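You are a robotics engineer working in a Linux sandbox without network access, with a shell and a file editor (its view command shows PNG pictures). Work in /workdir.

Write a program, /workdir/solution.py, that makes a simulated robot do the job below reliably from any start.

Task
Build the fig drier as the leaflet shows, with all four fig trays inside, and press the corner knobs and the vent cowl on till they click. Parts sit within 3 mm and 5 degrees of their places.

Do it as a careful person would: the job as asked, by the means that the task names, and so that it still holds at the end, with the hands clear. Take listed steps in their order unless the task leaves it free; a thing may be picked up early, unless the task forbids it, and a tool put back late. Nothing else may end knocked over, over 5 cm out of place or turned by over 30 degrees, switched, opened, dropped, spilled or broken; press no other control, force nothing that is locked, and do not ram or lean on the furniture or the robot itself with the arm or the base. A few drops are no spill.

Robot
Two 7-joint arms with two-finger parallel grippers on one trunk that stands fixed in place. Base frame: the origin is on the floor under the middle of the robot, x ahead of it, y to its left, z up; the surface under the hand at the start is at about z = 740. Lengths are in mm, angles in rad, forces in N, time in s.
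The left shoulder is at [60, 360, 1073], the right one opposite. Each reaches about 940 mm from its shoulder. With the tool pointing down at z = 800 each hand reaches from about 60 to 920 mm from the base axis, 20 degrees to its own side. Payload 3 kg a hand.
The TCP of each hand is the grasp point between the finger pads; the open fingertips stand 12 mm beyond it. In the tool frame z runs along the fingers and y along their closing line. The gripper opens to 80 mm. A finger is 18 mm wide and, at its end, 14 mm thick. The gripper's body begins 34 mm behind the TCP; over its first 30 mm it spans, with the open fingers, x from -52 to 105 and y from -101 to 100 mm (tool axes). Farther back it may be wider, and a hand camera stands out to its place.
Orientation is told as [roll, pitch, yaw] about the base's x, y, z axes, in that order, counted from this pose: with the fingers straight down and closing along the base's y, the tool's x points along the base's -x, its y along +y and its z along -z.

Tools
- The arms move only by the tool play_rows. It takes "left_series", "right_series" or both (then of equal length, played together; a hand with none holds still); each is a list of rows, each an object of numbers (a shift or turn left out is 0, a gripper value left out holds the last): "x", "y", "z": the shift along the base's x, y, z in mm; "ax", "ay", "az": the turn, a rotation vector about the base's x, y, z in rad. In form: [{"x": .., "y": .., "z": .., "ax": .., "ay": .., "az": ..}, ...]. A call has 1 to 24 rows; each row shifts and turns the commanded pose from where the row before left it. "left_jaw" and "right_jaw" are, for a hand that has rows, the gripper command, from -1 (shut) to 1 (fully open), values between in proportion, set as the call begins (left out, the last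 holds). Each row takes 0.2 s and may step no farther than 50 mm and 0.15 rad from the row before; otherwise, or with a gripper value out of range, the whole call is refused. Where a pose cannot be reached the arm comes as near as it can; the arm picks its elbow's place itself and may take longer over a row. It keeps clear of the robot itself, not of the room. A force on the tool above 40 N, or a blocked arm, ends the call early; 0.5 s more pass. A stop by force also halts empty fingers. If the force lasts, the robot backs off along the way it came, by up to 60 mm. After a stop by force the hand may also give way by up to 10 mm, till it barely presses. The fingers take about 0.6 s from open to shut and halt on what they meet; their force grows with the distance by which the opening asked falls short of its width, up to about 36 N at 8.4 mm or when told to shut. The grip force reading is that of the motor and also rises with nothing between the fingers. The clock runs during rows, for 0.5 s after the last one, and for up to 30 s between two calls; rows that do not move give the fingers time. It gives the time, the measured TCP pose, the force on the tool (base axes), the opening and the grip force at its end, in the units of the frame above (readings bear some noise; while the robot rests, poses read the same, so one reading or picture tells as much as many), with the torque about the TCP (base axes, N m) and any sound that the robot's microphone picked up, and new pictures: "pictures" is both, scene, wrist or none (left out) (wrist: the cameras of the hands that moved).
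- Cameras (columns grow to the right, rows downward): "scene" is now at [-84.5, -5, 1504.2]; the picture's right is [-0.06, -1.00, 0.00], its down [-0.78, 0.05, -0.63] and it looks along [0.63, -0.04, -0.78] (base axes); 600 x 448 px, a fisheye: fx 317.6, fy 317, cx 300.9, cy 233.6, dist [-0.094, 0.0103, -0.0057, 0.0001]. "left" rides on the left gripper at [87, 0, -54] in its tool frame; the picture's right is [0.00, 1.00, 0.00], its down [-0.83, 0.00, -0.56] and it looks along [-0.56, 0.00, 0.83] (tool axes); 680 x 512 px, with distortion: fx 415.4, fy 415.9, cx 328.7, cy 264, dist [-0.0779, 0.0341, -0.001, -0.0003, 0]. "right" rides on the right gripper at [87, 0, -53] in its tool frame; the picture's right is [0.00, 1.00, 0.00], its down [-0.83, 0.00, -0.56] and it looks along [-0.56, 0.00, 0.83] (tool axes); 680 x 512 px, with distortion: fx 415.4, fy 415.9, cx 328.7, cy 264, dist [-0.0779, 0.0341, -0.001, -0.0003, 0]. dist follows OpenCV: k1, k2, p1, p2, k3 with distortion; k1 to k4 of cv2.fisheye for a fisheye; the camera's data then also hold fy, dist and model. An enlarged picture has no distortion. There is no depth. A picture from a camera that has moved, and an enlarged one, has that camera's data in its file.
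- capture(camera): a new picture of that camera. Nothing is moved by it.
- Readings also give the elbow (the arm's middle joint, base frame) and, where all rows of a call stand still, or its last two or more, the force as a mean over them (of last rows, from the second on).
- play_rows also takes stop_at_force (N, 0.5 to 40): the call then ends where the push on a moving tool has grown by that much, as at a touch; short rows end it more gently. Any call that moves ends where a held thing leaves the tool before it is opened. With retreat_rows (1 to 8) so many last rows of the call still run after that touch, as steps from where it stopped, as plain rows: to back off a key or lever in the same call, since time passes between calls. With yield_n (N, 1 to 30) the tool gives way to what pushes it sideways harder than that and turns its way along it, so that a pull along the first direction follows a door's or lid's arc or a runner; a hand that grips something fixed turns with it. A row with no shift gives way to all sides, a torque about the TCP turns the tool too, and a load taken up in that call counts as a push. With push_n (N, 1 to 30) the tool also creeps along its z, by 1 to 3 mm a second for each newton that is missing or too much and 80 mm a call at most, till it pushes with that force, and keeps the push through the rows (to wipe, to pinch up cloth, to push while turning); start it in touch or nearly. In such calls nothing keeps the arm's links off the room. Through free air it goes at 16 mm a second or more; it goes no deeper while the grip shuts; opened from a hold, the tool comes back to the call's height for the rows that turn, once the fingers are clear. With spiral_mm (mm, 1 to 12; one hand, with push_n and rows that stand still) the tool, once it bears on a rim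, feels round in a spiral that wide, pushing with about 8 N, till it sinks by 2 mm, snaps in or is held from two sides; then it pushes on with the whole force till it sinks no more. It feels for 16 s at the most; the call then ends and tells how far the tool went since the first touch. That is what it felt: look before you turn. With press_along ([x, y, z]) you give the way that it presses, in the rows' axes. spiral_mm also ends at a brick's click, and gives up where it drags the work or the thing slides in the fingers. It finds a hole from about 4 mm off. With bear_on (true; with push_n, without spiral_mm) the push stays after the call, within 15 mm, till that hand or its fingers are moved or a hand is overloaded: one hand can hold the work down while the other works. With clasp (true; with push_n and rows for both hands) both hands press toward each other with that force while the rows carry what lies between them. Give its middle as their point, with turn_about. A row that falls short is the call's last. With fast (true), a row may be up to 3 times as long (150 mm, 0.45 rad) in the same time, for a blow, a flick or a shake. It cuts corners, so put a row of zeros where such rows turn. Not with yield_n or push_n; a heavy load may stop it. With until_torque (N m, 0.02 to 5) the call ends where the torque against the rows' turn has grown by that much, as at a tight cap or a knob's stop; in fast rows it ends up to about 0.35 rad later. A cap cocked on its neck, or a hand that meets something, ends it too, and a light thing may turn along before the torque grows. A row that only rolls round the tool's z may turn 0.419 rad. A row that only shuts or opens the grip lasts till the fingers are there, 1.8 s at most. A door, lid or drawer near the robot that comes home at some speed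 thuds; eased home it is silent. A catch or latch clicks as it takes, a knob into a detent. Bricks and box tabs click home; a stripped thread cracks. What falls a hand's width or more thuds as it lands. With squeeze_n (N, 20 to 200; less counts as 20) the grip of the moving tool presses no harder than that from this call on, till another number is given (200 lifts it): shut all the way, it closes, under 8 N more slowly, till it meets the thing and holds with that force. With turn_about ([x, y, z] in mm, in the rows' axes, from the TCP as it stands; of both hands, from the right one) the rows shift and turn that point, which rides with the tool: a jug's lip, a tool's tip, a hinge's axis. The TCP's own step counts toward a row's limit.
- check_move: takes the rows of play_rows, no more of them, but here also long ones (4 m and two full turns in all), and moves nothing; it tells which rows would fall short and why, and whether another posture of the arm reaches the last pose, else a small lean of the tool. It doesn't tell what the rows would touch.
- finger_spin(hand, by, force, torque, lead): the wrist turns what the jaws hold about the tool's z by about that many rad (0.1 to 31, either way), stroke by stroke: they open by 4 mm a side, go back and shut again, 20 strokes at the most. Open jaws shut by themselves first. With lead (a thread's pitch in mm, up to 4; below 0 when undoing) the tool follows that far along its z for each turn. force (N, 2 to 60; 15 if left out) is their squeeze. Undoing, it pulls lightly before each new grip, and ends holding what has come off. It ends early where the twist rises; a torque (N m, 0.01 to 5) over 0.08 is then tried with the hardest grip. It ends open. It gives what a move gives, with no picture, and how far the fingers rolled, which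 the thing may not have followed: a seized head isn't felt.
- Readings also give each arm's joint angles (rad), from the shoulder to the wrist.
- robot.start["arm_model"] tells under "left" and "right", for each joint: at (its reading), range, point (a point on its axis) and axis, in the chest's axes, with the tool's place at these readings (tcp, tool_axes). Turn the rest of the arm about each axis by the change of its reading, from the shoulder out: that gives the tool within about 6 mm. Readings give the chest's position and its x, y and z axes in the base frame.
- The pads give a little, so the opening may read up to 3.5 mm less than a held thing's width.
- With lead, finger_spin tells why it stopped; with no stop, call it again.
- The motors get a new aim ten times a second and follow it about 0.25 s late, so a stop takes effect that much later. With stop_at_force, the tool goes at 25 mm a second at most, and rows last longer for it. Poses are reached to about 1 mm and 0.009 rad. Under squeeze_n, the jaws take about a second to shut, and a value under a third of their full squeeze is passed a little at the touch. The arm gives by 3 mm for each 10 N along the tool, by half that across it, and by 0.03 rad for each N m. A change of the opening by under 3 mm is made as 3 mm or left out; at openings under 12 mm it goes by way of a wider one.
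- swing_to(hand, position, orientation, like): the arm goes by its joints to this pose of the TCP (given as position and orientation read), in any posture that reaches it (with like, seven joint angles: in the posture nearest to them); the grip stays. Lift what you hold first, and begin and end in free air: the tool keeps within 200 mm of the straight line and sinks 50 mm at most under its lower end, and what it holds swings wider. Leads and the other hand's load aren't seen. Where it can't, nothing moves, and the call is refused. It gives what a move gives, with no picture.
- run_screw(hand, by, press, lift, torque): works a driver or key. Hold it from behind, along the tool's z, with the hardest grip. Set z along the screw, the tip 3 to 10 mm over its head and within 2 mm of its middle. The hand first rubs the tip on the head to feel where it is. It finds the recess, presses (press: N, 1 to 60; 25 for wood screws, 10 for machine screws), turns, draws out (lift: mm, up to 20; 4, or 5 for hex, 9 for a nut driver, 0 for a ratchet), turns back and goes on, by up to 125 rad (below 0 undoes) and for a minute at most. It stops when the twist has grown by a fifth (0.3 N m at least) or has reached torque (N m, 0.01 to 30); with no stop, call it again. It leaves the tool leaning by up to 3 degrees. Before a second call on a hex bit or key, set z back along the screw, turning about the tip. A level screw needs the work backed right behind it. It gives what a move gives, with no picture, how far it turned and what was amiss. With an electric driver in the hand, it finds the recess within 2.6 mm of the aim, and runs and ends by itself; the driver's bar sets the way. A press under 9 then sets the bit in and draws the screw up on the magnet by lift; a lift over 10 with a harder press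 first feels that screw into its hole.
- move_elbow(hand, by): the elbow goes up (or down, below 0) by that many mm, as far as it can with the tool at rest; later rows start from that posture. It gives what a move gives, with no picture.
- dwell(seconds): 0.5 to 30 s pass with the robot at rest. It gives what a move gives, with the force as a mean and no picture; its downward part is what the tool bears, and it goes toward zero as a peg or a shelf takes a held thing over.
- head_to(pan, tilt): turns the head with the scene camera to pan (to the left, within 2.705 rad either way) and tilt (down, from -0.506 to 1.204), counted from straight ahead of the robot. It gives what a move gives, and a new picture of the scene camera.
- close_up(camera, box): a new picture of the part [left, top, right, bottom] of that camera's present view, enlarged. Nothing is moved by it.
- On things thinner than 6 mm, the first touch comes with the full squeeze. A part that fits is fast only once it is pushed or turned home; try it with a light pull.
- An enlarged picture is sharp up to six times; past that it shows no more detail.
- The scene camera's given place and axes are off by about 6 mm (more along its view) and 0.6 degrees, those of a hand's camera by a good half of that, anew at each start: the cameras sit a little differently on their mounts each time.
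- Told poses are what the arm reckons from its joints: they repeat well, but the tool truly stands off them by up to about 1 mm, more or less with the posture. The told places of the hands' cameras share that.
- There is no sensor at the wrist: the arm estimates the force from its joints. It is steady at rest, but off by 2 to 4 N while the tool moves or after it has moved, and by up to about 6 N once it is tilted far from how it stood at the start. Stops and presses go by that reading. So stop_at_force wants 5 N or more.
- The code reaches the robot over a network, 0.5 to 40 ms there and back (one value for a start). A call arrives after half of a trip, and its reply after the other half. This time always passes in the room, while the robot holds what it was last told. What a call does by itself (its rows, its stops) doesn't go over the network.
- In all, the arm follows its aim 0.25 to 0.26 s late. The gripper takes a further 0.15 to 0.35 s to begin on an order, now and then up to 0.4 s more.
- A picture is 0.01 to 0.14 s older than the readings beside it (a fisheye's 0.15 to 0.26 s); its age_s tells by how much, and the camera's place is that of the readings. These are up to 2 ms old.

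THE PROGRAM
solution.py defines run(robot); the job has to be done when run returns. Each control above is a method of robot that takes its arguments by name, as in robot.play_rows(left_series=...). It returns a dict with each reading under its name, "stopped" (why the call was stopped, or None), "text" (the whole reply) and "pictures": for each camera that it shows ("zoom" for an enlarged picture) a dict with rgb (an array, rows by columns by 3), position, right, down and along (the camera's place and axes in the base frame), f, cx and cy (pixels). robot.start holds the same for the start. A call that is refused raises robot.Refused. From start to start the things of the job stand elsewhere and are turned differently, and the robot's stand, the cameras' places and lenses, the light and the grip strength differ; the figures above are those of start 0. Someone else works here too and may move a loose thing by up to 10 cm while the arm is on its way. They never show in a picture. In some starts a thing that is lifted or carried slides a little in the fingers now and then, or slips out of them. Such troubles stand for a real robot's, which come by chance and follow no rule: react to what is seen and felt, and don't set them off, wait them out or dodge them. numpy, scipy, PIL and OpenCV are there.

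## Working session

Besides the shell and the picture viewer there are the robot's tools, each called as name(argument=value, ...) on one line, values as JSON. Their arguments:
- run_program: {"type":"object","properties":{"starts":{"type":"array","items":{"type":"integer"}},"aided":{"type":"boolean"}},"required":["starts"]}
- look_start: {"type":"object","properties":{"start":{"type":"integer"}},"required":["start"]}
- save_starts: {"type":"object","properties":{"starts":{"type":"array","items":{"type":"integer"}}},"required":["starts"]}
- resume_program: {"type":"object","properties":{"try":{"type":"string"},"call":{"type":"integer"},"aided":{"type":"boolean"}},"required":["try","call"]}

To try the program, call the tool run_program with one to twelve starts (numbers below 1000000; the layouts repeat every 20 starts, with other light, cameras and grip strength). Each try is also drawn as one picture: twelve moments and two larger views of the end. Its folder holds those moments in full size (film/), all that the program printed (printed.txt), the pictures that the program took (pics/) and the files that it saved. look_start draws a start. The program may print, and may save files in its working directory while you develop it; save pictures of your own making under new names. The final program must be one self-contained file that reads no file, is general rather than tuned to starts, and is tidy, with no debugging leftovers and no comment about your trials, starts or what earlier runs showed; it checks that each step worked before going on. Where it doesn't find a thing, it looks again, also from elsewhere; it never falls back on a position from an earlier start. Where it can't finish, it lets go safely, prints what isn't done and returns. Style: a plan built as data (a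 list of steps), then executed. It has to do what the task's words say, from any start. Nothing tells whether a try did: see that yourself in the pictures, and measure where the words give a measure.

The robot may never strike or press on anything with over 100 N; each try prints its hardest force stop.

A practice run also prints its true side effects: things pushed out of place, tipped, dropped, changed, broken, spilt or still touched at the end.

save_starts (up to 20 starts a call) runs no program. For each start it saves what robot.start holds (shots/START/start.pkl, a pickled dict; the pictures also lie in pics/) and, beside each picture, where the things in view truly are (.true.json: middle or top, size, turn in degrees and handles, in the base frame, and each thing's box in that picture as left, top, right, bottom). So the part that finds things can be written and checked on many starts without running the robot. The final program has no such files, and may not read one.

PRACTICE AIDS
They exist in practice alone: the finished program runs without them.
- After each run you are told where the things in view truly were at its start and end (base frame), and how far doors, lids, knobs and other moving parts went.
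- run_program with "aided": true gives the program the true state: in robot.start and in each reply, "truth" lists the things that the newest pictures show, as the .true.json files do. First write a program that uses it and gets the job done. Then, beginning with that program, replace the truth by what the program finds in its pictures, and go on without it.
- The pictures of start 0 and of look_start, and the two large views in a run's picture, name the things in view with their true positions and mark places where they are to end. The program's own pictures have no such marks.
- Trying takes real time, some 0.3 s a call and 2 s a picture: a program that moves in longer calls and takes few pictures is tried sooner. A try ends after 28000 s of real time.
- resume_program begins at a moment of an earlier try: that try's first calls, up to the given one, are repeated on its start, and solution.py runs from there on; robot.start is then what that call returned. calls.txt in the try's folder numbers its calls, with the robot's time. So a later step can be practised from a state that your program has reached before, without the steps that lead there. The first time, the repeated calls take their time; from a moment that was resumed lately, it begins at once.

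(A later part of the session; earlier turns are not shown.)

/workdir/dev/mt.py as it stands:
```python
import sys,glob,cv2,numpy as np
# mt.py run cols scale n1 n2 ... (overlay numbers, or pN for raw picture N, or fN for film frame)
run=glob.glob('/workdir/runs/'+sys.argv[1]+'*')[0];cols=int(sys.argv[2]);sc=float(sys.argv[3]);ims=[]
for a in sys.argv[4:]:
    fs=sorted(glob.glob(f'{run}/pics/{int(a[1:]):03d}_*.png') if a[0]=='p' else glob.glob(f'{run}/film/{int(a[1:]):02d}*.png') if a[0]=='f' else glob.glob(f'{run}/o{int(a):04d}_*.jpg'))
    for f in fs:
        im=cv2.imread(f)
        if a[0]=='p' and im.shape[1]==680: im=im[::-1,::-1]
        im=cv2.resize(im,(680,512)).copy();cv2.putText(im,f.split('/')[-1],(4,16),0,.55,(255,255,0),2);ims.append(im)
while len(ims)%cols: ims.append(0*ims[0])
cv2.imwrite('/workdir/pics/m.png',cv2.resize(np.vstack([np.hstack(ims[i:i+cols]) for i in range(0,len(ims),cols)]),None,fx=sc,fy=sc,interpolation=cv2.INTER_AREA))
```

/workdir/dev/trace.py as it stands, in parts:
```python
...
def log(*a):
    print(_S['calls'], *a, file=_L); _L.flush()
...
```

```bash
        if poses:
            self.note(part, min(poses, key=lambda pose: apart(pose, part.pose)))
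        return bool(poses)

    def sight_load(self, arm):
        """Measures how the part lies in the hand, with the hand's own camera."""
        kind = arm.load.kind
        view = arm.look(surroundings(kind.shape, arm.held(), 10))
        step, traces = adjust([(view, kind.shape, arm.fingers())],
                              lambda step: [arm.pose @ motion(step) @ arm.grip], kind.play)
        if agreement_of(traces) > CLEAR_SIGHT:
            arm.grip = motion(step) @ arm.grip

    def find_drier(self, arm):
        """Finds the drier again after it has been moved."""
        shape, guess = self.drier(), self.base.pose
        view = arm.look(surroundings(shape, guess, 110))
        pose, agreement = max((fit([view], shape, pose, ON_A_PLANE) for pose in scan(view, shape, guess, 130, SMALL_TURNS)),
                              key=lambda result: result[1])
        if agreement < CLEAR_SIGHT:
            raise Setback("the drier is not where it was")
        self.put_base_at(pose)

    def measure(self, arm, part):
        """Measures the drier and a part at it together, with both hands' cameras; returns the part's pose on the base."""
        watcher, kind, shape = self.other(arm), part.kind, self.drier()
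        guess = arm.held() if part is arm.load else part.pose
        pivot, play = (arm.pose, kind.play) if part is arm.load else (guess, LOOSELY_SEATED)
        near = arm.look(surroundings(kind.shape, guess, 30))
        far = watcher.look(np.vstack([surroundings(shape, self.base.pose, 0), surroundings(kind.shape, guess, 0)]))

        def place(unknowns):
            base = self.base.pose
            drier, pose = base @ motion(unknowns[:6]), pivot @ motion(unknowns[6:12]) @ inverse(pivot) @ guess
            skew = base @ motion(unknowns[12:]) @ inverse(base)
            return drier, pose, skew @ drier, skew @ pose

        def attempt(start):
            drier, pose = place(start)[:2]
            hiding = ((near, arm.fingers()), (far, [(hand_shape(arm.opening), arm.pose)]))
            sights = [(view, *seen) for view, hand in hiding
                      for seen in ((shape, hand + [(kind.shape, pose)]), (kind.shape, hand + [(shape, drier)]))]
            unknowns, traces = adjust(sights, place, (*DRIER_PLAY, *play, *BETWEEN_THE_ARMS), start=start)
            return agreement_of(traces[1::2]), agreement_of(traces[::2]), unknowns

        seen, drier_seen, unknowns = attempt(np.zeros(18))
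        if drier_seen < CLEAR_SIGHT:
            self.find_drier(watcher)
            seen, drier_seen, unknowns = attempt(np.zeros(18))
        for slide in SLIDES:
            if seen < 1.3 * CLEAR_SIGHT:
                seen, drier_seen, unknowns = max(attempt(np.r_[unknowns[:6], slide, unknowns[12:]]),
                                                 (seen, drier_seen, unknowns), key=lambda result: result[0])
        if min(seen, drier_seen) < CLEAR_SIGHT:
            raise Setback(f"the {kind.name} is not seen at the drier")
        drier, pose, skewed, _ = place(unknowns)
        watcher.posture_error = inverse(far.told @ watcher.mount_error) @ drier @ inverse(skewed) @ far.pose
        self.put_base_at(drier)
        if part is arm.load:
            arm.grip = inverse(arm.pose) @ pose
        else:
            part.pose = pose
        return inverse(drier) @ pose

E
sed -n '/    def calibrate_hand/,$p' src_v1/70_bench.py >> src/70_bench.py
python3 - <<'E'
s=open('/workdir/src_v1/80_builder.py').read()
a=s.index('NUDGES ='); b=s.index('class Builder')
s=s[:a]+'''NUDGES = [(0.0, 0.0), (0.0, 0.0), (0.8, 0.0), (-0.8, 0.0), (0.0, 0.8), (0.0, -0.8)]
FINGERTIP = 12.0    # beyond the grasp point
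FINGER_BACK = 54.5  # from the grasp point to the back of a fully open finger


def seatings(kind, seat):
    """The poses in which a part fills its seat."""
    count = 24 if kind.round else 1 if kind in (FRAMES, TRAYS) else 2
    return [seat @ at(yaw=turn) for turn in np.arange(count) * 2 * math.pi / count]


'''+s[b:]
s=s.replace("*AREA, self.standing(), arm.blockers()))","*AREA, self.standing(), arm.fingers()))")
a=s.index('    @staticmethod\n    def placings'); b=s.index('    # Taking and putting down')
s=s[:a]+'''    @staticmethod
    def placings(arm, kind, base, seat, grip, spare=6.0):
        """The poses on the base, each with its way in, by which the arm can seat a part that it holds by this grip."""
        return [(pose, entry) for pose in seatings(kind, seat) for entry in kind.entries
                if all(arm.reaches(base @ pose @ shift @ grip, spare) for shift in (entry[0], entry[-1], kind.last))]

    @staticmethod
    def turned_for_seat(kind, grip):
        """A tray is alike both ways round; the wall that is held becomes its front."""
        return at(yaw=math.pi) @ grip if kind is TRAYS and grip[1, 3] < 0 else grip

    def best_option(self, kind, seat):
        """The arm, part and grip by which a part goes straight from where it lies to the seat."""
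        options = []
        for arm in (self.left,) if kind is TRAYS else (self.right, self.left):
            for part in self.find(kind):
                for grip in self.pickings(arm, part):
                    pose, held = part.pose @ grip, self.turned_for_seat(kind, grip)
                    ends = [self.base.pose @ end @ held for end, _ in self.placings(arm, kind, self.base.pose, seat, held)]
                    if ends:
                        slack = min(arm.slack(pose), max(map(arm.slack, ends)), 25)
                        cost = 8 * (arm.twist(pose) + min(map(arm.twist, ends))) - slack + 2 * apart(grip, IDENTITY)
                        options.append((cost + 0.05 * apart(part.pose, self.base.pose), arm, part, grip))
        return min(options, key=lambda option: option[0])[1:] if options else None

'''+s[b:]
a=s.index('    def pick(self'); b=s.index('    def take(self')
s=s[:a]+'''    def pick(self, arm, part, grip):
        kind, before = part.kind, part.pose
        arm.set_jaws(kind.opening)
        arm.go(self.overhead(arm, part.pose @ grip), raised(part.pose @ grip, 35))
        if not self.sight(arm, part) or apart(before, part.pose) > 6:
            raise Setback(f"the {kind.name} is not where it was")
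        goal = part.pose @ grip
        arm.settle(raised(goal, 22))
        if arm.feel((0, 0, -22), 8, stride=5) and arm.pose[2, 3] > goal[2, 3] + 2:
            raise Setback(f"the fingers met something beside the {kind.name}")
        arm.set_jaws(0)
        if abs(arm.opening - kind.width) > 4:
            arm.set_jaws(kind.opening)
            raise Setback(f"the fingers missed the {kind.name}")
        arm.load, arm.grip = part, inverse(self.turned_for_seat(kind, grip))
        part.pose = goal @ arm.grip
        arm.lift(30)

'''+s[b:]
a=s.index('    def put_down(self'); b=s.index('    def free_spots')
s=s[:a]+'''    def put_down(self, arm, spot):
        self.travel(arm, raised(spot, 25) @ inverse(arm.grip))
        self.sight_load(arm)
        arm.settle(raised(spot, 20) @ inverse(arm.grip))
        arm.feel((0, 0, -22), 6, stride=2)
        part = arm.let_go()
        part.pose = upright(part.pose, spot[2, 3])
        arm.lift(35)

'''+s[b:]
s=s.replace('''        holds = [(arm, grip) for tilt in TILTS for arm in (self.right, self.left)
                 for grip in self.pickings(arm, part, (tilt,), points)][:12]
''','''        holds = [(arm, grip) for tilt in TILTS for arm in (self.right, self.left)
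                 for grip in sorted(self.pickings(arm, part, (tilt,), points),
                                    key=lambda grip: arm.twist(part.pose @ grip))][:12]
''')
s=s.replace('''                        self.put_down(arm, pose)
''','''                        self.put_down(arm, pose @ grip @ inverse(self.turned_for_seat(part.kind, grip)))
''')
s=s.replace('''            return any(self.placings(arm, kind, self.base.pose, seat, grip) for arm in (self.right, self.left)
                       for grip in self.pickings(arm, stand_in, obstacles=points))''','''            return any(self.placings(arm, kind, self.base.pose, seat, self.turned_for_seat(kind, grip))
                       for arm in (self.right, self.left) for grip in self.pickings(arm, stand_in, obstacles=points))''')
s=s.replace("for grip in kind.grips)\n","for grip in kind.grips[:2])\n")
s=s.replace('''        if not arm.feel(raised(self.base.pose @ hold, -6), 6, stride=2):''','''        if not arm.feel((0, 0, -14), 6, stride=2):''')
s=s.replace("        arm.go(raised(arm.pose, -20 * GIVE), stride=2)\n","        arm.lift(-20 * GIVE, stride=2)\n").replace("        arm.go(raised(arm.pose, 40), stride=10)\n","        arm.lift(40)\n")
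s=s.replace('''not self.in_the_way(self.base.pose, 4):
                return''','''not self.in_the_way(self.base.pose, 4):
                self.building = True
                return''')
a=s.index('    # Building')
s=s[:a]+'''    # Building

    def line_up(self, arm, seat):
        """Brings the held part before its seat and measures both; returns its pose on the base and its way in."""
        kind = arm.load.kind
        for _ in range(5):
            base, grip = self.base.pose, inverse(arm.grip)
            placings = self.placings(arm, kind, base, seat, grip, 2)
            if not placings:
                raise Setback(f"the {kind.name} cannot be brought to its place")
            pose, entry = min(placings, key=lambda placing: arm.twist(base @ placing[0] @ grip)
                              - 1e-3 * arm.slack(base @ placing[0] @ placing[1][0] @ grip))
            start = pose @ at(*entry[0][:3, 3])
            goal = raised(base @ start @ grip, 12)
            self.travel(arm, goal if apart(arm.pose, goal) < 30 else self.overhead(arm, goal))
            offset = (self.measure(arm, arm.load) - start)[:3, 3]
            if np.linalg.norm(offset[:2]) < 8 and offset[2] < 50:
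                return pose, entry
        raise Setback(f"the {kind.name} cannot be lined up")

    def engage(self, arm, seat):
        """Brings the held part some way into its seat; returns the pose on the base that it is to have."""
        for nudge in NUDGES:
            pose, entry = self.line_up(arm, seat)
            way = [self.base.pose @ at(*nudge) @ pose @ shift @ inverse(arm.grip) for shift in entry]
            arm.settle(way[0], arm.grip[:3, 3])
            arm.move(*way[1:], start=way[0], stride=3.0 if arm.load.kind is TRAYS else 1.5, stop_at_force=10)
            error = step_of(inverse(pose @ entry[-1]) @ self.measure(arm, arm.load))
            if np.linalg.norm(error[:2]) < 4 and error[2] < 2.5 and np.linalg.norm(error[3:5]) < 0.04:
                return pose
            back = (way[0] - way[-1])[:3, 3] if arm.load.kind is TRAYS else (0, 0, 15)
            arm.go(at(*back) @ arm.pose, stride=8)
        raise Setback(f"the {arm.load.kind.name} does not go in")

    def shift_to(self, arm, pose):
        """The shift that takes the held part to a pose on the base."""
        return (self.base.pose @ pose - arm.held())[:3, 3]

    def is_seated(self, arm, part, pose, height=1.5):
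        error = step_of(inverse(pose) @ self.measure(arm, part))
        return np.linalg.norm(error[:2]) < 2.6 and abs(error[2]) < height and np.linalg.norm(error[3:5]) < 0.05

    def press_with_fingertips(self, arm, part, force):
        """Shuts the fingers above a part that they have just let go and presses it down."""
        arm.set_jaws(0)
        if arm.feel((0, 0, -40), 6, stride=2):
            arm.press(2.0, force)
        arm.lift(25)

    def stand_in(self, kind, seat):
        """Lowers a side frame, a screen or the roof into its seat."""
        arm = self.take(kind, seat)
        pose = self.engage(arm, seat)
        for _ in range(4):
            level = self.base.pose @ raised(pose, (inverse(self.base.pose) @ arm.held())[2, 3] - pose[2, 3])
            if kind is SCREENS:
                arm.settle(level @ inverse(arm.grip))
            depth = self.shift_to(arm, pose @ kind.last)[2] - (0.0 if kind is SCREENS else 1.0)
            if not arm.feel((0, 0, depth), 10, stride=4) or self.is_seated(arm, arm.load, pose, 5.0):
                break
        else:
            arm.go(self.overhead(arm, arm.pose), stride=10)
            raise Setback(f"the {kind.name} jams")
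        part = arm.let_go()
        part.pose = self.base.pose @ pose
        arm.lift(30)
        if not self.is_seated(arm, part, pose):
            self.press_with_fingertips(arm, part, 10)
            if not self.is_seated(arm, part, pose):
                raise Setback(f"the {kind.name} does not sit in its place")
        part.seat = pose

    def slide_in(self, seat):
        """Slides a tray in on its runners as far as the hand goes, then pushes it to the middle."""
        arm = self.take(TRAYS, seat)
        self.engage(arm, seat)
        if arm.feel(self.shift_to(arm, raised(seat @ TRAYS.last, 4)), 8, stride=5):
            if np.linalg.norm(self.shift_to(arm, seat @ TRAYS.last)) > 8:
                arm.go(at(*self.shift_to(arm, seat @ TRAYS.entries[0][0])) @ arm.pose, stride=10)
                raise Setback("the tray catches on the frames")
        arm.feel((0, 0, self.shift_to(arm, seat)[2]), 6, stride=1.5)
        part = arm.let_go()
        arm.lift(18)
        self.push_tray(arm, part, seat)

    def push_tray(self, arm, part, seat):
        """Pushes a tray that lies on its runners to the middle with the back of an open finger."""
        yaw = math.pi * round(yaw_of(inverse(self.base.pose) @ arm.pose) / math.pi)

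        def behind(distance, height=0.0):
            return self.base.pose @ seat @ at(0, distance + TRAY_DEPTH / 2 + FINGER_BACK, TRAY_HEIGHT + height, yaw)

        out = (inverse(self.base.pose) @ part.pose)[1, 3]
        arm.go(behind(out + 8, 18), stride=20)
        arm.set_jaws(80)
        aim = 2.0
        for _ in range(4):
            arm.settle(behind(out + 6))
            arm.feel((behind(aim) - arm.pose)[:3, 3], 8, stride=4)
            reached = (inverse(behind(0)) @ arm.pose)[1, 3] * math.cos(yaw)
            arm.go(behind(reached + 5), behind(reached + 5, 60), stride=15)
            part.pose = self.base.pose @ seat @ at(y=max(reached, 0.0))
            error = step_of(inverse(seat) @ self.measure(arm, part))
            if abs(error[2]) > 3 or np.linalg.norm(error[3:]) > 0.07:
                raise Setback("the tray is not on its runners")
            out = error[1]
            if out < 1.2:
                part.seat = seat
                return
            aim = reached - out - 0.3
        raise Setback("the tray does not go in")

    def press_on(self, kind, seat):
        """Presses a knob or the cowl home until it clicks."""
        arm = self.take(kind, seat)
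        clicks = arm.clicks
        pose = self.engage(arm, seat)
        for force in (8, 16, 24, 32):
            if arm.clicks == clicks:
                arm.press(max(0.0, -self.shift_to(arm, pose)[2]), force)
        part = arm.let_go()
        arm.lift(30)
        if arm.clicks == clicks:
            self.press_with_fingertips(arm, part, 30)
        if not self.is_seated(arm, part, pose) or arm.clicks == clicks:
            raise Setback(f"the {kind.name} has not clicked home")
        part.seat = pose

    def finish(self):
        """Puts back what a hand still holds and takes the hands clear."""
        for arm in (self.left, self.right):
            if arm.load:
                self.put_down(arm, arm.load.pose)
        self.park()


'''
open('/workdir/src/80_builder.py','w').write(s)

p='/workdir/dev/trace.py'; s=open(p).read()
a=s.index('def draw('); b=s.index('_adjust, _fit0')
s=s[:a]+'''def draw(sights, poses, tag):
    ims = {}
    for (view, shape, blockers), pose in zip(sights, poses):
        im = ims.setdefault(id(view), np.ascontiguousarray(np.asarray(view.picture['rgb'], np.uint8)[..., ::-1])); t = Trace(view, shape, pose, blockers, 0.6)
        for p, a in zip(t.pixels, t.agreement()): cv2.circle(im, tuple(np.round(p * 8).astype(int)), 7, (0, 255, 0) if a > .3 else (255, 0, 255), -1, cv2.LINE_AA, 3)
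    for i, im in enumerate(ims.values()): cv2.imwrite(f"o{_S['calls']:04d}_{tag}{i}.jpg", im[::-1, ::-1] if im.shape[1] == 680 else im, [cv2.IMWRITE_JPEG_QUALITY, 85])
'''+s[b:]
a=s.index('def adjust_('); b=s.index('fit, adjust =')
s=s[:a]+'''def adjust_(sights, place, spread, reaches=COARSE, start=None):
    u, tr = _adjust(sights, place, spread, reaches, start)
    if sys._getframe(1).f_code.co_name not in ('fit', '<listcomp>'):
        k = 1 if len(sights) > 1 else 0; P = place(u); U = u.reshape(-1, 6) * [1, 1, 1, 57.3, 57.3, 57.3]
        fmt = lambda v: '[' + ' '.join(f'{x:.1f}' for x in v) + ']'
        log('  adj', who(3, 1), name_of(sights[k][1]), 'q', ' '.join(f'{agreement_of([t]):.2f}' for t in tr), *map(fmt, U), 'at', fmt(six(P[k])), *(['rel', fmt(six(inverse(P[0]) @ P[1]))] if k else []), near_truth(sights[k][1], P[k]))
        draw(sights, P, 'm_' + name_of(sights[k][1]))
    return u, tr
'''+s[b:]
s=s.replace("'<genexpr>'): out","'<genexpr>', 'go', 'lift'): out").replace("def who(n=2, k=3)","def who(n=2, k=2)")
s=s.replace("len(rows), d, '->'","len(rows), np.round(d, 1), '->'")
open(p,'w').write(s)
E
python3 - <<'E'
import pickle,numpy as np
for n in (5,7):
    st=pickle.load(open(f'/workdir/runs/009_start0/state{n:02d}.pkl','rb'))
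    st['b']['building']=True; st['b'].pop('mistaken',None)
    pickle.dump(st,open(f'/workdir/runs/009_start0/state{n:02d}.pkl','wb'))
E
dev/mk.sh 99 runs/009_start0/state07.pkl; sed -n 158,166p runs/009_start0/calls.txt; python3 -m pyflakes solution.py 2>&1 | head
```

```text
158 228.2 s play_rows
159 229.5 s play_rows
160 230.7 s play_rows
161 231.6 s play_rows
162 231.6 s close_up
163 235.4 s play_rows
164 235.4 s close_up
165 237.0 s play_rows
166 238.3 s play_rows
python3.13: No module named pyflakes
```

resume_program(try="009_start0", call=162, aided=true)

```text
start 0: the program ran to its end; ended at 519 s after 220 calls; force stops 0; side effects: none; picture: runs/011_start0/film.png
truly, at the start (base frame, mm): drier base middle [759.0, -65.0, 749.0], turned 7.0 degrees; side frame middle [835.0, -236.0, 835.0], turned 90.0 degrees; side frame middle [835.0, -384.0, 835.0], turned -90.0 degrees; fly screen middle [835.0, -280.0, 815.0], turned 0.0 degrees; fly screen middle [835.0, -330.0, 815.0], turned 0.0 degrees; fig tray middle [616.0, 154.0, 749.0], turned -85.0 degrees; fig tray middle [615.0, 377.0, 749.0], turned 173.0 degrees; fig tray middle [798.0, 152.0, 749.0], turned 106.0 degrees; fig tray middle [828.0, 343.0, 749.0], turned -160.0 degrees; drier roof middle [623.0, -284.0, 752.0], turned -89.0 degrees; corner knob middle [552.0, -106.0, 750.0], turned -34.0 degrees; corner knob middle [921.0, -467.0, 750.0], turned 43.0 degrees; corner knob middle [580.0, -500.0, 750.0], turned 2.0 degrees; corner knob middle [827.0, -459.0, 750.0], turned 3.0 degrees; vent cowl middle [624.0, -561.0, 758.0], turned 54.0 degrees
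truly, at the end (base frame, mm): drier base middle [680.0, -65.0, 749.0], turned 7.0 degrees; side frame middle [603.0, -74.0, 831.0], turned -174.0 degrees; side frame middle [756.0, -55.0, 831.0], turned 6.0 degrees; fly screen middle [687.0, -132.0, 828.0], turned 7.0 degrees; fly screen middle [672.0, 2.0, 828.0], turned 7.0 degrees; fig tray middle [681.0, -64.0, 783.0], turned 7.0 degrees; fig tray middle [680.0, -63.0, 847.0], turned -174.0 degrees; fig tray middle [680.0, -68.0, 879.0], turned 7.0 degrees; fig tray middle [681.0, -64.0, 815.0], turned -173.0 degrees; drier roof middle [623.0, -284.0, 752.0], turned -89.0 degrees; corner knob middle [628.0, -442.0, 750.0], turned -95.0 degrees; corner knob middle [580.0, -500.0, 750.0], turned 2.0 degrees; corner knob middle [827.0, -459.0, 750.0], turned 3.0 degrees; vent cowl middle [624.0, -561.0, 758.0], turned 54.0 degrees; leaflet middle [1049.0, 188.0, 873.0], turned -88.0 degrees
slide the front screen down: the fly screen does not sit in its place
slide the front screen down: no fly screen can be reached
slide the front screen down: no fly screen can be reached
slide the front screen down: no fly screen can be reached
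FAILED at 12 slide the front screen down
```

```bash
cd /workdir && short(){ sed -E 's/\] F \[/ F[/; s/, / /g' | cut -c1-215; }; sed -n '/===== 7/,/===== 9/p' runs/011_start0/log.txt | short; grep ===== runs/011_start0/log.txt
```

```text
162 ===== 7 slide the back screen down 0s
163 withdraw<travel l t235.1 14 [ 188.3 -435.6  162.3] -> [518.1 185.1 1212.0] [-0.003 -0.449 -1.002 F[0.4 -0.4 -0.2] w 80.0  
164 travel<visit r t238.7 15 [ 172.9 -168.2  -13.6] -> [774.8 -277.8 976.0] [0.002 0.0 -0.007 F[-2.3 2.5 1.4] w 39.7  
165   fit sight<visit SCREEN q=0.75 [ 833.8  -279.48  745.01   -0.      0.13   89.61] d [-0.76  0.52  0.66  0.08  0.08 -0.06] true [835.0 -280.0] z745.0 yaw0.0 tilt0
166 set_jaws<pick r t240.3 2 [0. 0. 0.] -> [774.8 -277.8 975.9] [0.002 0.0 -0.007 F[-2.5 1.9 0.8] w 27.8  
167 pick<take r t241.6 4 [ 59.2  -1.5 -55.9] -> [834.3 -278.8 921.1] [-0.005 0.0 -0.007 F[-1.2 0.9 2.2] w 27.8  
168   fit sight<pick SCREEN q=0.82 [ 835.41 -279.18  744.31   -0.13   -0.06   89.74] d [ 0.31 -1.6  -0.7  -0.2  -0.04  0.13] true [835.0 -280.0] z745.0 yaw0.0 tilt0
169 settle<pick r t242.3 1 [  0.8  -0.3 -14.8] -> [834.3 -279.5 905.5] [0.003 -0.001 0.002 F[-2.6 0.1 2.7] w 27.8  
170 settle<pick r t243.1 1 [1. 0. 1.] -> [835.2 -279.5 906.3] [0.004 -0.002 -0.007 F[-1.5 -0.2 2.3] w 27.8  
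171 feel<pick r t244.6 5 [  0.   0. -22.] -> [835.6 -279.4 884.4] [0.004 -0.002 -0.007 F[-1.9 1.3 3.9] w 27.8  
172 set_jaws<pick r t245.9 2 [0. 0. 0.] -> [835.6 -279.4 884.4] [0.004 -0.002 -0.007 F[-1.9 1.2 4.0] w 7.0  
173 pick<take r t247.0 3 [ 0.  0. 30.] -> [835.3 -279.4 913.9] [0.004 0.0 -0.007 F[-1.6 0.7 -0.1] w 7.0  
174 travel<line_up r t250.1 12 [-146.5  150.1  176.2] -> [688.9 -129.1 1090.0] [-0.002 0.0 0.11 F[-1.5 1.0 1.7] w 6.7  
176   adj measure SCREEN q 0.80 0.79 0.73 0.56 [0.3 0.1 0.2 -0.1 -0.2 -0.1] [-0.1 -0.1 -4.5 -0.0 0.1 -0.9] [-1.1 0.5 0.8 0.1 0.1 0.3] at [688.5 -129.6 945.5 -0.0 0.2 95.4] rel [2.0 -66.3 205.6 0.0 0.3 89.2] true [68
177 settle<engage r t251.7 3 [ -1.8 -28.6 -42.7] -> [686.9 -158.1 1047.7] [0.204 -0.035 0.117 F[-1.4 1.7 0.9] w 6.7  
178 engage<stand_in r t257.0 24 [ 0.5 13.4 -8.3] -> [687.1 -145.1 1039.9] [0.091 -0.009 0.12 F[-1.8 1.0 -0.2] w 6.7  
179 engage<stand_in r t259.5 10 [-1.  13.6 -2.9] -> [686.8 -130.7 1036.4] [0.002 -0.004 0.117 F[-2.7 0.5 1.1] w 6.7  
181   adj measure SCREEN q 0.79 0.87 0.73 0.66 [0.0 0.3 -0.4 -0.1 0.0 0.1] [-0.2 0.5 -0.1 -0.1 -0.1 0.3] [-0.1 -0.1 0.4 0.0 0.1 -0.2] at [687.0 -130.3 891.9 -0.2 -0.2 96.1] rel [0.1 -67.5 152.2 -0.1 -0.1 89.8] true 
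182 settle<stand_in r t260.7 1 [ 0.2  0.4 -0. ] -> [686.7 -130.6 1036.4] [0.0 -0.005 0.126 F[-3.1 0.3 0.9] w 6.7  
183 feel<stand_in r t266.0 24 [  0.   0. -95.] -> [686.8 -130.1 940.2] [0.0 -0.004 0.124 F[-2.1 0.7 0.8] w 6.7  
184 feel<stand_in r t268.3 9 [  0.    0.  -35.6] -> [687.3 -130.4 904.5] [0.002 -0.005 0.124 F[0.0 0.7 2.4] w 6.7  
185 set_jaws<let_go r t269.7 2 [0. 0. 0.] -> [687.3 -130.4 904.4] [0.002 -0.005 0.124 F[0.4 1.5 2.8] w 27.8  
186 stand_in<carry_out r t270.8 3 [ 0.  0. 30.] -> [686.8 -130.5 934.0] [0.002 -0.005 0.124 F[-1.0 0.3 1.6] w 27.8  
188   adj measure SCREEN q 0.66 0.85 0.72 0.74 [-0.5 -0.2 0.5 0.0 0.0 0.2] [-0.7 0.4 0.2 -0.4 0.2 0.5] [0.5 0.5 -0.2 -0.1 0.0 -0.1] at [686.7 -130.8 757.8 -0.6 -0.2 96.8] rel [-0.2 -67.6 17.7 -0.6 -0.1 90.3] true [6
188 ===== 8 slide fig tray 1 in 49s
189 withdraw<travel r t274.0 11 [-168.  -184.6  278.8] -> [519.0 -314.4 1212.7] [0.0 -0.452 0.998 F[0.5 1.1 1.3] w 27.8  
190 travel<visit l t276.3 9 [  93.5   30.2 -236.9] -> [611.8 215.5 975.1] [0.002 -0.002 -1.489 F[-0.5 -0.9 0.2] w 80.0  
191   fit candidates<visit TRAY q=0.74 [615.64 155.42 740.1    0.03  -0.01  94.73] d [-4.25 -1.38  0.03  0.02 -0.03 -0.27] true [616.0 154.0] z740.0 yaw-85.0 tilt0
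192 set_jaws<pick l t277.9 2 [0. 0. 0.] -> [611.8 215.6 975.4] [0.004 -0.002 -1.489 F[-0.1 -0.8 -0.1] w 27.8  
193 pick<take l t280.1 8 [  60.6  -55.5 -183.3] -> [672.6 159.2 793.1] [0.002 0.0 -1.487 F[-0.9 -0.6 0.4] w 27.8  
194   fit sight<pick TRAY q=0.67 [615.67 155.48 741.16  -0.03   0.06  94.67] d [ 0.05 -0.04  1.06  0.02  0.05 -0.06] true [616.0 154.0] z740.0 yaw-85.0 tilt0
195 settle<pick l t280.8 1 [ -0.1   0.9 -13. ] -> [672.2 161.0 779.8] [0.0 0.0 -1.487 F[-0.7 -0.4 -0.2] w 27.8  
196 settle<pick l t281.6 1 [ 0. -1.  0.] -> [672.3 160.2 779.4] [0.0 0.0 -1.487 F[-0.4 -0.4 -0.9] w 27.8  
197 settle<pick l t282.3 1 [0. 0. 1.] -> [672.4 160.1 780.4] [0.0 0.0 -1.487 F[-0.8 -0.9 -1.0] w 27.8  
198 feel<pick l t283.8 5 [  0.   0. -22.] -> [673.0 160.1 758.8] [0.0 0.0 -1.487 F[0.1 -0.5 -0.1] w 27.8  
199 set_jaws<pick l t285.3 2 [0. 0. 0.] -> [673.0 159.6 758.3] [0.0 0.0 -1.487 F[-0.2 0.0 0.4] w 6.4  
200 pick<take l t286.4 3 [ 0.  0. 30.] -> [672.3 160.2 787.7] [-0.005 0.0 -1.487 F[-0.9 0.0 -1.8] w 6.4  
201 travel<line_up l t291.6 22 [-16.6 -16.2  19.3] -> [655.9 144.1 807.0] [0.005 0.0 0.108 F[-0.3 -0.7 -1.6] w 6.4  
203   adj measure TRAY q 0.00 0.73 0.70 0.83 [0.9 0.6 0.1 0.2 0.0 0.0] [0.4 0.8 -0.3 0.1 -0.5 -0.1] [-0.2 1.3 -1.2 0.1 0.0 -0.1] at [662.4 88.4 789.3 0.4 -0.4 6.1] rel [-0.5 152.5 48.8 0.2 -0.4 -0.4] true [662.0 88.
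204 settle<engage l t292.7 1 [  0.3  -0.4 -11. ] -> [656.1 143.5 797.2] [0.0 0.009 0.117 F[0.6 -0.4 -0.6] w 6.4  
205 settle<engage l t293.4 1 [ 0.  0. -1.] -> [655.8 143.9 795.7] [0.0 0.009 0.117 F[0.5 -0.4 -0.7] w 6.4  
206 engage<slide_in l t296.8 14 [  4.5 -39.7  -0.1] -> [659.9 105.2 795.7] [0.0 0.009 0.115 F[-0.2 0.3 -2.2] w 6.4  
208   adj measure TRAY q 0.00 0.76 0.73 0.82 [0.0 -0.1 0.2 0.1 0.0 0.1] [-0.1 -0.3 0.2 0.5 -0.1 0.1] [0.0 0.4 -0.4 0.0 0.0 -0.1] at [666.7 49.3 778.0 0.6 -0.0 6.6] rel [-0.6 113.3 37.2 0.4 0.0 0.1] true [667.0 48.0]
209 feel<slide_in l t300.7 15 [  8.7 -70.8   0.5] -> [669.1 34.5 796.0] [0.0 0.009 0.115 F[-0.1 0.8 -1.7] w 6.4  
210 feel<slide_in l t301.8 3 [ 0.  0. -4.] -> [669.3 34.7 792.6] [-0.004 0.005 0.115 F[0.5 0.2 0.4] w 6.4  
211 set_jaws<let_go l t303.1 2 [0. 0. 0.] -> [669.0 34.7 791.5] [-0.004 0.005 0.115 F[0.3 -0.1 -0.5] w 28.2  
212 slide_in<carry_out l t304.1 2 [ 0.  0. 18.] -> [669.1 34.5 809.6] [-0.003 0.005 0.117 F[-1.0 -0.1 -1.1] w 28.2  
213 push_tray<slide_in l t305.4 4 [-7.8 66.2  1.4] -> [660.9 100.0 811.0] [0.002 0.002 0.115 F[0.1 -1.0 -1.5] w 28.2  
214 set_jaws<push_tray l t306.9 2 [0. 0. 0.] -> [661.7 99.9 810.9] [0.003 0.002 0.115 F[-1.3 0.7 -0.6] w 79.7  
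215 settle<push_tray l t307.6 1 [ -0.2  -1.1 -17.9] -> [662.1 98.9 793.8] [0.003 0.0 0.115 F[0.3 -0.4 -0.3] w 79.7  
216 settle<push_tray l t308.3 1 [ 0.  0. -1.] -> [661.7 99.2 791.8] [0.003 0.002 0.115 F[-0.5 0.1 -0.5] w 79.7  
217 settle<push_tray l t309.1 1 [0. 0. 1.] -> [661.8 98.9 793.1] [0.003 0.002 0.115 F[0.1 0.3 -0.4] w 79.7  
218 feel<push_tray l t312.0 12 [  5.  -46.   -0.3] -> [665.7 53.3 793.1] [0.003 0.002 0.115 F[0.1 0.4 0.3] w 79.7  
219 push_tray<slide_in l t313.6 5 [ 0.5  4.9 59.7] -> [666.8 58.6 853.1] [0.003 0.002 0.115 F[-0.1 -0.4 -0.7] w 79.7  
221   adj measure TRAY q 0.66 0.59 0.72 0.71 [-0.4 -0.7 0.1 -0.1 0.0 0.1] [0.1 0.1 0.6 -1.3 -0.2 0.2] [0.3 0.6 0.1 0.1 -0.0 -0.1] at [680.0 -60.7 775.0 -1.1 -0.3 6.8] rel [0.5 3.2 34.5 -1.2 -0.2 0.1] true [680.0 -60
222 settle<push_tray l t315.4 4 [ -1.4   0.8 -60.3] -> [666.3 59.2 792.4] [0.002 -0.007 0.115 F[0.1 -0.3 -0.4] w 79.7  
223 settle<push_tray l t316.1 1 [-1.  0.  0.] -> [664.6 58.4 792.3] [0.003 0.002 0.115 F[0.2 -0.7 -0.1] w 79.7  
224 settle<push_tray l t316.9 1 [1. 1. 0.] -> [665.7 60.4 792.5] [0.003 0.002 0.115 F[0.0 -0.3 -0.8] w 79.7  
225 settle<push_tray l t317.6 1 [ 0. -1.  0.] -> [665.8 59.2 792.5] [0.003 0.002 0.115 F[-0.5 0.5 -1.5] w 79.7  
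226 feel<push_tray l t318.7 3 [  0.8 -10.    0.2] -> [666.5 49.3 792.1] [0.003 0.002 0.115 F[0.5 0.2 -0.3] w 79.7  
227 push_tray<slide_in l t320.6 6 [-0.5  4.8 60.6] -> [666.2 54.3 853.2] [0.004 -0.005 0.115 F[0.8 -0.3 -1.2] w 79.7  
229   adj measure TRAY q 0.70 0.61 0.75 0.80 [0.5 0.2 0.4 -0.1 -0.0 0.0] [1.3 -0.6 1.2 -1.5 -0.4 0.0] [-0.4 0.0 -0.6 0.1 0.0 -0.0] at [681.2 -64.4 775.7 -1.4 -0.6 6.7] rel [0.7 -0.8 34.7 -1.5 -0.4 0.0] true [681.0 -
229 ===== 9 slide fig tray 2 in 104s
162 ===== 7 slide the back screen down 0s
188 ===== 8 slide fig tray 1 in 49s
229 ===== 9 slide fig tray 2 in 104s
264 ===== 10 slide fig tray 3 in 158s
300 ===== 11 slide fig tray 4 in 213s
338 ===== 12 slide the front screen down 269s
```

View /workdir/runs/011_start0/film.png

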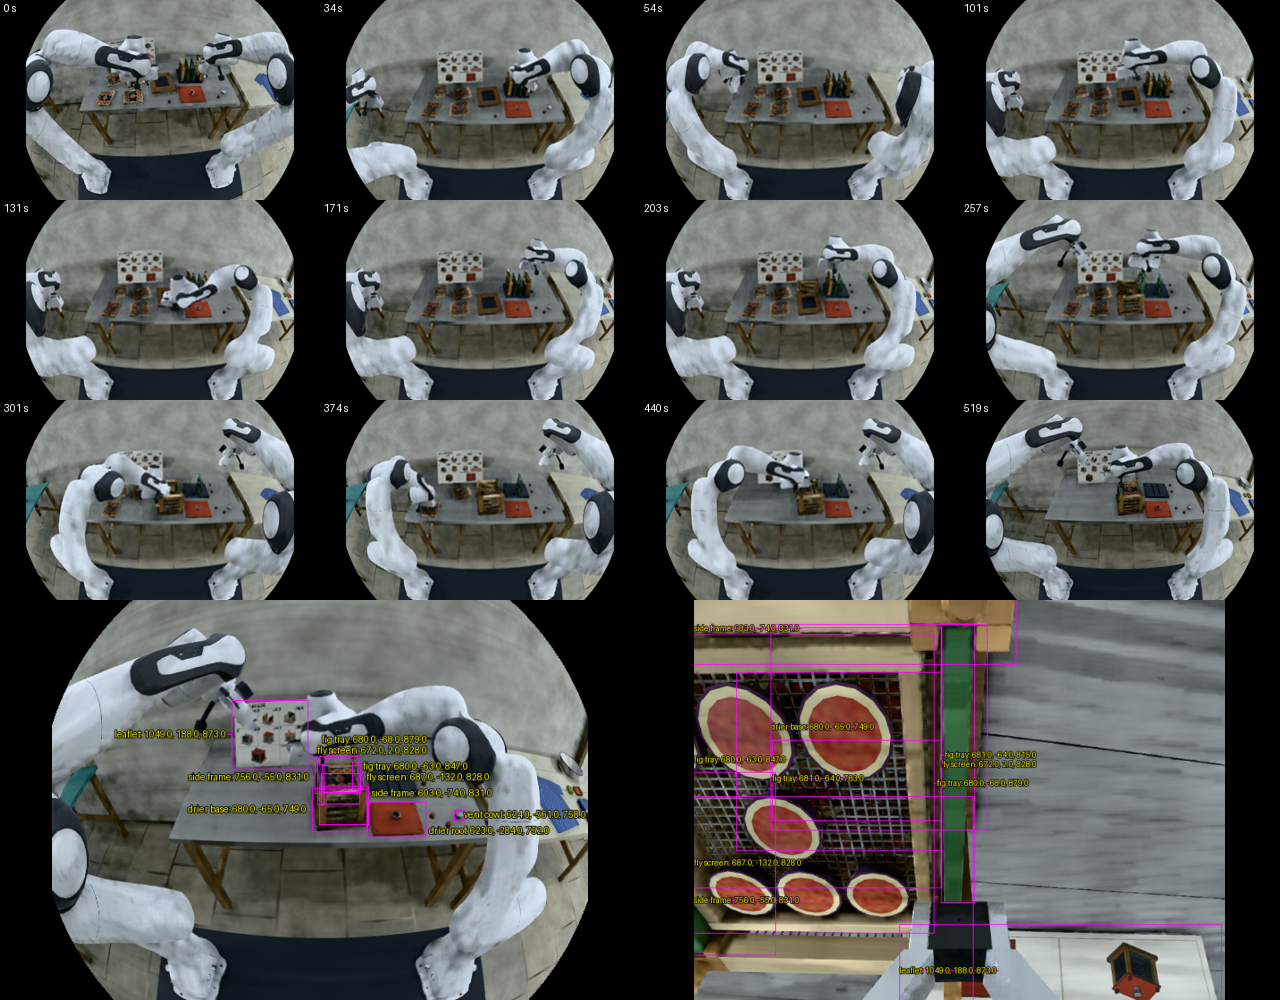

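```bash
cd /workdir && cat > dev/lg.sh <<'E'
#!/bin/bash
# lg.sh run from to [grep]
sed -n "/===== $2 /,/===== $3 /p" /workdir/runs/$1*/log.txt | grep -E "${4:-.}" | sed -E 's/\] F \[/ F[/; s/, / /g; s/ +/ /g; s/ t[0-9.]+ / /' | cut -c1-${W:-230}
E
chmod +x dev/lg.sh; dev/lg.sh 011 9 12 'adj|feel<push'; dev/lg.sh 011 12 13 | tail -32
```

```text
241 adj measure TRAY q 0.71 0.77 0.73 0.81 [-0.7 -0.4 -0.3 0.0 0.0 -0.2] [-0.2 0.8 0.2 -0.2 0.1 -0.0] [1.0 0.4 0.1 -0.1 -0.1 0.1] at [663.0 86.1 958.7 -0.5 0.1 6.5] rel [0.6 151.4 217.9 -0.5 0.2 -0.0] true [663.0 86.0] z957.0 yaw-
244 adj measure TRAY q 0.00 0.76 0.69 0.82 [0.1 0.1 0.3 0.0 0.0 0.0] [0.4 -0.2 -0.0 0.2 -0.3 -0.1] [-0.3 -0.4 -0.3 0.0 0.0 -0.0] at [662.8 87.9 823.6 0.6 -0.3 6.6] rel [0.4 153.0 82.4 0.5 -0.3 0.1] true [663.0 87.0] z822.0 yaw-173
248 adj measure TRAY q 0.95 0.72 0.71 0.77 [0.2 0.2 0.1 0.0 -0.0 0.0] [-0.1 0.1 0.0 0.1 -0.2 -0.1] [-0.3 -0.2 0.3 0.0 -0.0 0.0] at [666.8 47.5 810.1 -0.1 -0.3 6.5] rel [-0.3 112.1 68.9 -0.2 -0.3 -0.0] true [667.0 47.0] z809.0 yaw-
256 feel<push_tray l 12 [ 5.4 -46.6 -0.1] -> [667.0 52.4 825.3] [0.007 -0.002 0.117 F[-0.5 -0.1 -0.3] w 80.0 
259 adj measure TRAY q 0.69 0.58 0.69 0.59 [-0.3 -0.0 0.0 -0.1 0.1 0.1] [0.4 0.0 0.7 -1.7 -0.1 0.1] [0.1 0.2 -0.2 0.1 -0.0 -0.0] at [680.1 -61.8 807.7 -1.5 -0.2 6.7] rel [0.6 2.0 66.7 -1.6 -0.2 0.0] true [680.0 -62.0] z806.0 yaw-1
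261 feel<push_tray l 3 [ 1.1 -8.2 -0.3] -> [666.2 49.9 825.3] [-0.002 0.0 0.117 F[-0.3 0.7 -0.7] w 79.7 
264 adj measure TRAY q 0.72 0.58 0.71 0.70 [-0.0 -0.1 -0.0 -0.1 0.0 -0.0] [0.7 -0.4 0.9 -1.9 -0.4 0.2] [0.1 0.1 0.0 0.1 -0.0 -0.0] at [680.4 -64.2 808.0 -1.8 -0.4 6.9] rel [0.7 -0.4 67.0 -1.8 -0.4 0.2] true [681.0 -64.0] z806.0 ya
276 adj measure TRAY q 0.76 0.68 0.72 0.78 [-0.3 -0.4 -0.2 0.1 0.0 -0.2] [0.5 0.4 0.5 -0.2 0.1 -0.0] [0.7 0.6 -0.2 -0.1 -0.1 0.2] at [661.6 87.9 960.4 -0.4 0.2 6.4] rel [-0.8 153.6 219.4 -0.5 0.1 -0.1] true [662.0 88.0] z959.0 yaw
279 adj measure TRAY q 1.00 0.74 0.67 0.80 [0.3 0.1 -0.0 -0.0 -0.0 -0.0] [0.3 0.0 -0.6 -0.0 -0.2 -0.3] [-0.4 -0.4 0.4 -0.0 0.0 -0.0] at [662.8 85.2 853.8 0.3 -0.3 6.2] rel [0.0 150.4 112.8 0.2 -0.4 -0.3] true [663.0 85.0] z852.0 y
283 adj measure TRAY q 0.71 0.77 0.69 0.79 [-0.4 0.1 0.2 0.0 0.0 0.0] [-0.3 -0.1 0.6 0.3 -0.1 0.2] [0.3 -0.0 -0.1 -0.0 -0.0 0.0] at [666.5 48.3 842.6 0.6 0.1 6.8] rel [-0.1 113.3 101.4 0.5 -0.0 0.3] true [667.0 48.0] z841.0 yaw-17
291 feel<push_tray l 12 [ 5.8 -45.9 -0.1] -> [666.4 52.5 857.0] [0.0 0.002 0.112 F[0.3 0.9 -0.4] w 79.4 
294 adj measure TRAY q 0.73 0.63 0.71 0.70 [0.5 0.2 -0.1 -0.1 0.0 0.2] [0.4 0.3 0.5 -1.3 -0.2 0.1] [-0.5 -0.1 -0.1 0.1 0.0 -0.1] at [679.5 -61.4 839.5 -1.2 -0.2 6.6] rel [-0.1 2.5 98.6 -1.2 -0.2 -0.1] true [680.0 -61.0] z838.0 yaw
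297 feel<push_tray l 3 [ 0.9 -8.5 -0.4] -> [666.8 50.6 856.9] [0.0 0.003 0.112 F[0.5 0.9 -1.5] w 79.4 
300 adj measure TRAY q 0.72 0.59 0.70 0.69 [-0.2 0.1 -0.5 0.0 0.0 0.1] [-0.2 0.5 0.1 -1.1 -0.2 -0.2] [0.0 -0.0 0.7 0.1 -0.0 -0.0] at [679.7 -63.2 839.0 -1.1 -0.2 6.5] rel [-0.0 0.6 98.6 -1.1 -0.2 -0.2] true [680.0 -63.0] z838.0 ya
314 adj measure TRAY q 0.55 0.69 0.68 0.83 [0.2 -0.1 0.8 0.1 -0.0 -0.1] [1.2 -1.0 0.4 0.1 -0.2 0.1] [-0.0 0.1 -1.0 -0.0 -0.0 0.1] at [660.9 87.9 958.7 -0.0 0.4 6.9] rel [-1.3 153.2 217.5 -0.1 0.3 0.2] true [661.0 87.0] z957.0 yaw7
317 adj measure TRAY q 0.59 0.75 0.67 0.81 [-0.1 0.6 0.4 0.0 0.1 -0.1] [0.0 -0.0 0.1 0.1 -0.2 -0.1] [-0.1 -0.6 -0.1 -0.0 -0.0 0.1] at [661.5 87.3 886.8 -0.1 0.4 6.4] rel [-1.1 152.0 145.1 -0.2 0.2 -0.2] true [661.0 86.0] z885.0 ya
321 adj measure TRAY q 0.65 0.69 0.67 0.76 [0.4 -0.4 0.2 -0.1 -0.0 -0.0] [-0.5 0.1 0.1 -0.2 0.2 0.0] [-0.4 0.3 -0.1 0.1 0.0 0.0] at [667.6 48.5 876.1 0.2 -0.3 6.4] rel [0.2 112.9 134.5 0.2 -0.4 -0.2] true [667.0 47.0] z874.0 yaw6.
330 feel<push_tray l 12 [ 4.9 -45.2 -0.2] -> [667.0 52.8 889.7] [-0.002 0.002 -3.03 F[-0.8 0.8 -0.4] w 80.0 
333 adj measure TRAY q 0.62 0.54 0.70 0.81 [-0.2 0.3 -0.1 0.0 0.0 0.1] [-1.2 0.9 0.1 -0.6 -0.1 0.1] [0.4 -0.1 -0.2 -0.0 -0.0 -0.2] at [678.8 -60.7 871.7 -0.6 0.0 6.7] rel [-0.9 2.9 130.2 -0.6 -0.1 -0.0] true [679.0 -61.0] z870.0 y
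335 feel<push_tray l 3 [ 1. -9.4 -0.1] -> [666.7 50.5 889.0] [-0.002 -0.002 -3.021 F[0.7 0.5 0.6] w 80.0 
338 adj measure TRAY q 0.65 0.56 0.70 0.78 [0.1 0.1 -0.3 0.0 -0.0 0.0] [-0.8 0.8 -0.2 -0.5 -0.1 0.3] [-0.0 -0.1 0.1 -0.0 0.0 -0.0] at [679.2 -62.8 871.3 -0.4 0.0 7.0] rel [-0.8 0.8 130.1 -0.5 -0.1 0.3] true [679.0 -64.0] z870.0 ya
351 adj measure SCREEN q 0.56 0.68 0.69 0.74 [-1.7 0.8 -0.6 -0.3 -0.1 -0.3] [-0.1 1.3 0.8 -0.8 0.7 -0.0] [0.9 -0.8 -0.0 -0.1 -0.1 0.1] at [672.4 4.2 951.4 0.2 1.5 96.8] rel [1.5 66.4 211.1 0.4 1.2 90.4] true [674.0 5.0] z950.0 yaw
352 settle<engage r 3 [ -3.3 -27.2 -48.3] -> [671.9 -23.0 1041.9] [0.208 -0.044 0.105 F[1.3 1.7 1.8] w 7.0 
353 settle<engage r 1 [-1. 1. 0.] -> [670.5 -21.7 1042.5] [0.208 -0.042 0.105 F[1.5 0.8 1.1] w 7.0 
354 settle<engage r 1 [1. 0. 0.] -> [671.6 -21.8 1042.1] [0.208 -0.042 0.105 F[0.2 0.5 0.0] w 7.0 
355 engage<stand_in r 24 [ 0.3 12.8 -8.3] -> [672.1 -8.4 1037.5] [0.105 -0.005 0.103 F[0.8 0.5 9.2] w 7.0 
356 engage<stand_in r 9 [-1. 12.9 -2.8] -> [671.6 4.4 1037.0] [0.014 -0.009 0.101 F[1.2 0.8 13.0] w 7.0 
358 adj measure SCREEN q 0.54 0.87 0.59 0.71 [-0.4 -0.0 -0.5 0.2 -0.5 0.1] [0.2 -1.1 -0.5 0.2 1.7 -0.7] [0.2 0.8 1.4 -0.1 -0.3 0.1] at [667.0 4.7 897.4 1.6 1.4 95.1] rel [-1.8 68.2 157.4 2.0 1.6 88.5] true [670.0 4.0] z895.0 yaw5.
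359 engage<stand_in r 2 [ 0. 0. 15.] -> [671.1 4.1 1045.6] [0.014 -0.012 0.11 F[0.7 1.8 0.7] w 7.0 
360 travel<line_up r 1 [-1.5 1.3 11.9] -> [670.1 5.5 1057.1] [0.01 -0.042 0.124 F[-1.8 0.5 -0.2] w 7.0 
362 adj measure SCREEN q 0.54 0.85 0.66 0.67 [1.0 0.0 -0.0 0.0 0.3 -0.1] [-0.4 0.1 -0.2 0.2 -0.1 0.0] [-0.9 -0.3 -0.1 -0.1 0.2 -0.0] at [670.0 6.3 917.3 0.1 -0.2 96.4] rel [-0.6 69.6 177.2 0.1 -0.2 90.0] true [670.0 6.0] z918.0 ya
363 settle<engage r 2 [ 1.7 -28. -14.3] -> [670.9 -22.0 1044.5] [0.204 -0.075 0.115 F[-0.3 1.5 1.4] w 7.0 
364 settle<engage r 1 [ 0. 0. -1.] -> [671.3 -22.5 1043.4] [0.204 -0.075 0.115 F[0.2 1.4 2.0] w 7.0 
365 engage<stand_in r 24 [ 0.3 13. -8.3] -> [672.0 -8.9 1034.4] [0.092 -0.045 0.122 F[0.7 2.3 0.7] w 7.0 
366 engage<stand_in r 9 [-1. 13. -2.9] -> [670.1 3.8 1032.3] [0.0 -0.045 0.122 F[-1.4 -0.5 1.8] w 7.0 
368 adj measure SCREEN q 0.55 0.86 0.68 0.67 [0.0 -0.1 -0.1 -0.0 0.1 0.0] [0.4 0.1 0.7 -0.1 -0.1 0.1] [0.0 0.2 0.2 0.0 -0.1 -0.1] at [671.2 3.2 893.2 -0.7 0.1 96.4] rel [-0.1 66.4 153.3 -0.7 0.1 89.9] true [671.0 3.0] z893.0 yaw7.
369 settle<stand_in r 1 [ 1.1 -0.4 0. ] -> [671.6 3.2 1032.1] [0.005 -0.04 0.127 F[0.3 -0.6 2.2] w 7.0 
370 feel<stand_in r 24 [ 0. 0. -95.7] -> [672.0 2.8 936.4] [0.011 -0.038 0.127 F[-1.4 -2.2 2.6] w 7.0 
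371 feel<stand_in r 9 [ 0. 0. -35.9] -> [672.3 2.7 900.8] [0.011 -0.038 0.127 F[-2.3 -1.9 3.6] w 7.0 
372 set_jaws<let_go r 2 [0. 0. 0.] -> [671.8 3.4 900.7] [0.009 -0.038 0.127 F[-1.3 0.2 2.5] w 27.8 
373 stand_in<carry_out r 3 [ 0. 0. 30.] -> [671.3 3.5 930.3] [0.011 -0.038 0.127 F[-0.8 1.8 0.4] w 27.8 
375 adj measure SCREEN q 0.48 0.88 0.69 0.75 [0.3 0.1 -0.1 -0.1 0.0 -0.2] [1.5 -0.7 1.9 -0.2 -0.8 0.4] [-0.4 -0.1 0.8 0.1 0.1 0.1] at [671.6 5.4 759.8 0.5 -0.8 96.9] rel [0.1 68.4 20.1 0.5 -0.9 90.6] true [672.0 2.0] z758.0 yaw7.0
376 set_jaws<press_with_fingertips r 2 [0. 0. 0.] -> [671.5 3.5 930.3] [0.011 -0.038 0.127 F[-0.8 1.7 0.2] w 0.0 
377 feel<press_with_fingertips r 20 [ 0. 0. -40.] -> [672.1 3.3 910.8] [0.011 -0.038 0.127 F[-1.3 0.5 1.2] w 0.0 STOP stopped in row 11 (right hand): the force on the tool changed by as much as was asked; the commanded pose now 
378 press<press_with_fingertips r 4 [ 0. 0. -5.] -> [672.0 3.6 910.7] [0.011 -0.038 0.127 F[-3.9 -1.2 9.7] w 0.0 
379 press<press_with_fingertips r 1 [0. 0. 4.9] -> [672.0 3.5 910.8] [0.01 -0.036 0.128 F[-1.4 0.4 1.5] w 0.0 
380 press_with_fingertips<stand_in r 3 [ 0. 0. 25.] -> [671.6 3.5 936.2] [0.01 -0.038 0.128 F[-1.5 -0.3 0.8] w 0.0 
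382 adj measure SCREEN q 0.46 0.88 0.74 0.77 [-0.4 -0.2 -0.2 -0.1 0.0 0.0] [-0.5 0.7 -0.5 0.2 0.1 -0.1] [0.4 0.1 -0.2 0.1 0.0 -0.0] at [670.9 4.8 759.3 0.5 -0.6 96.8] rel [-0.1 68.2 19.8 0.5 -0.8 90.5] true [672.0 2.0] z758.0 yaw7
382 !!! slide the front screen down: the fly screen does not sit in its place
382 !!! slide the front screen down: no fly screen can be reached
382 !!! slide the front screen down: no fly screen can be reached
382 !!! slide the front screen down: no fly screen can be reached
382 !!! FAILED at 12 slide the front screen down
```

```bash
cd /workdir && python3 dev/mt.py 011 2 1 351 375 221
```

```text
(no output)
```

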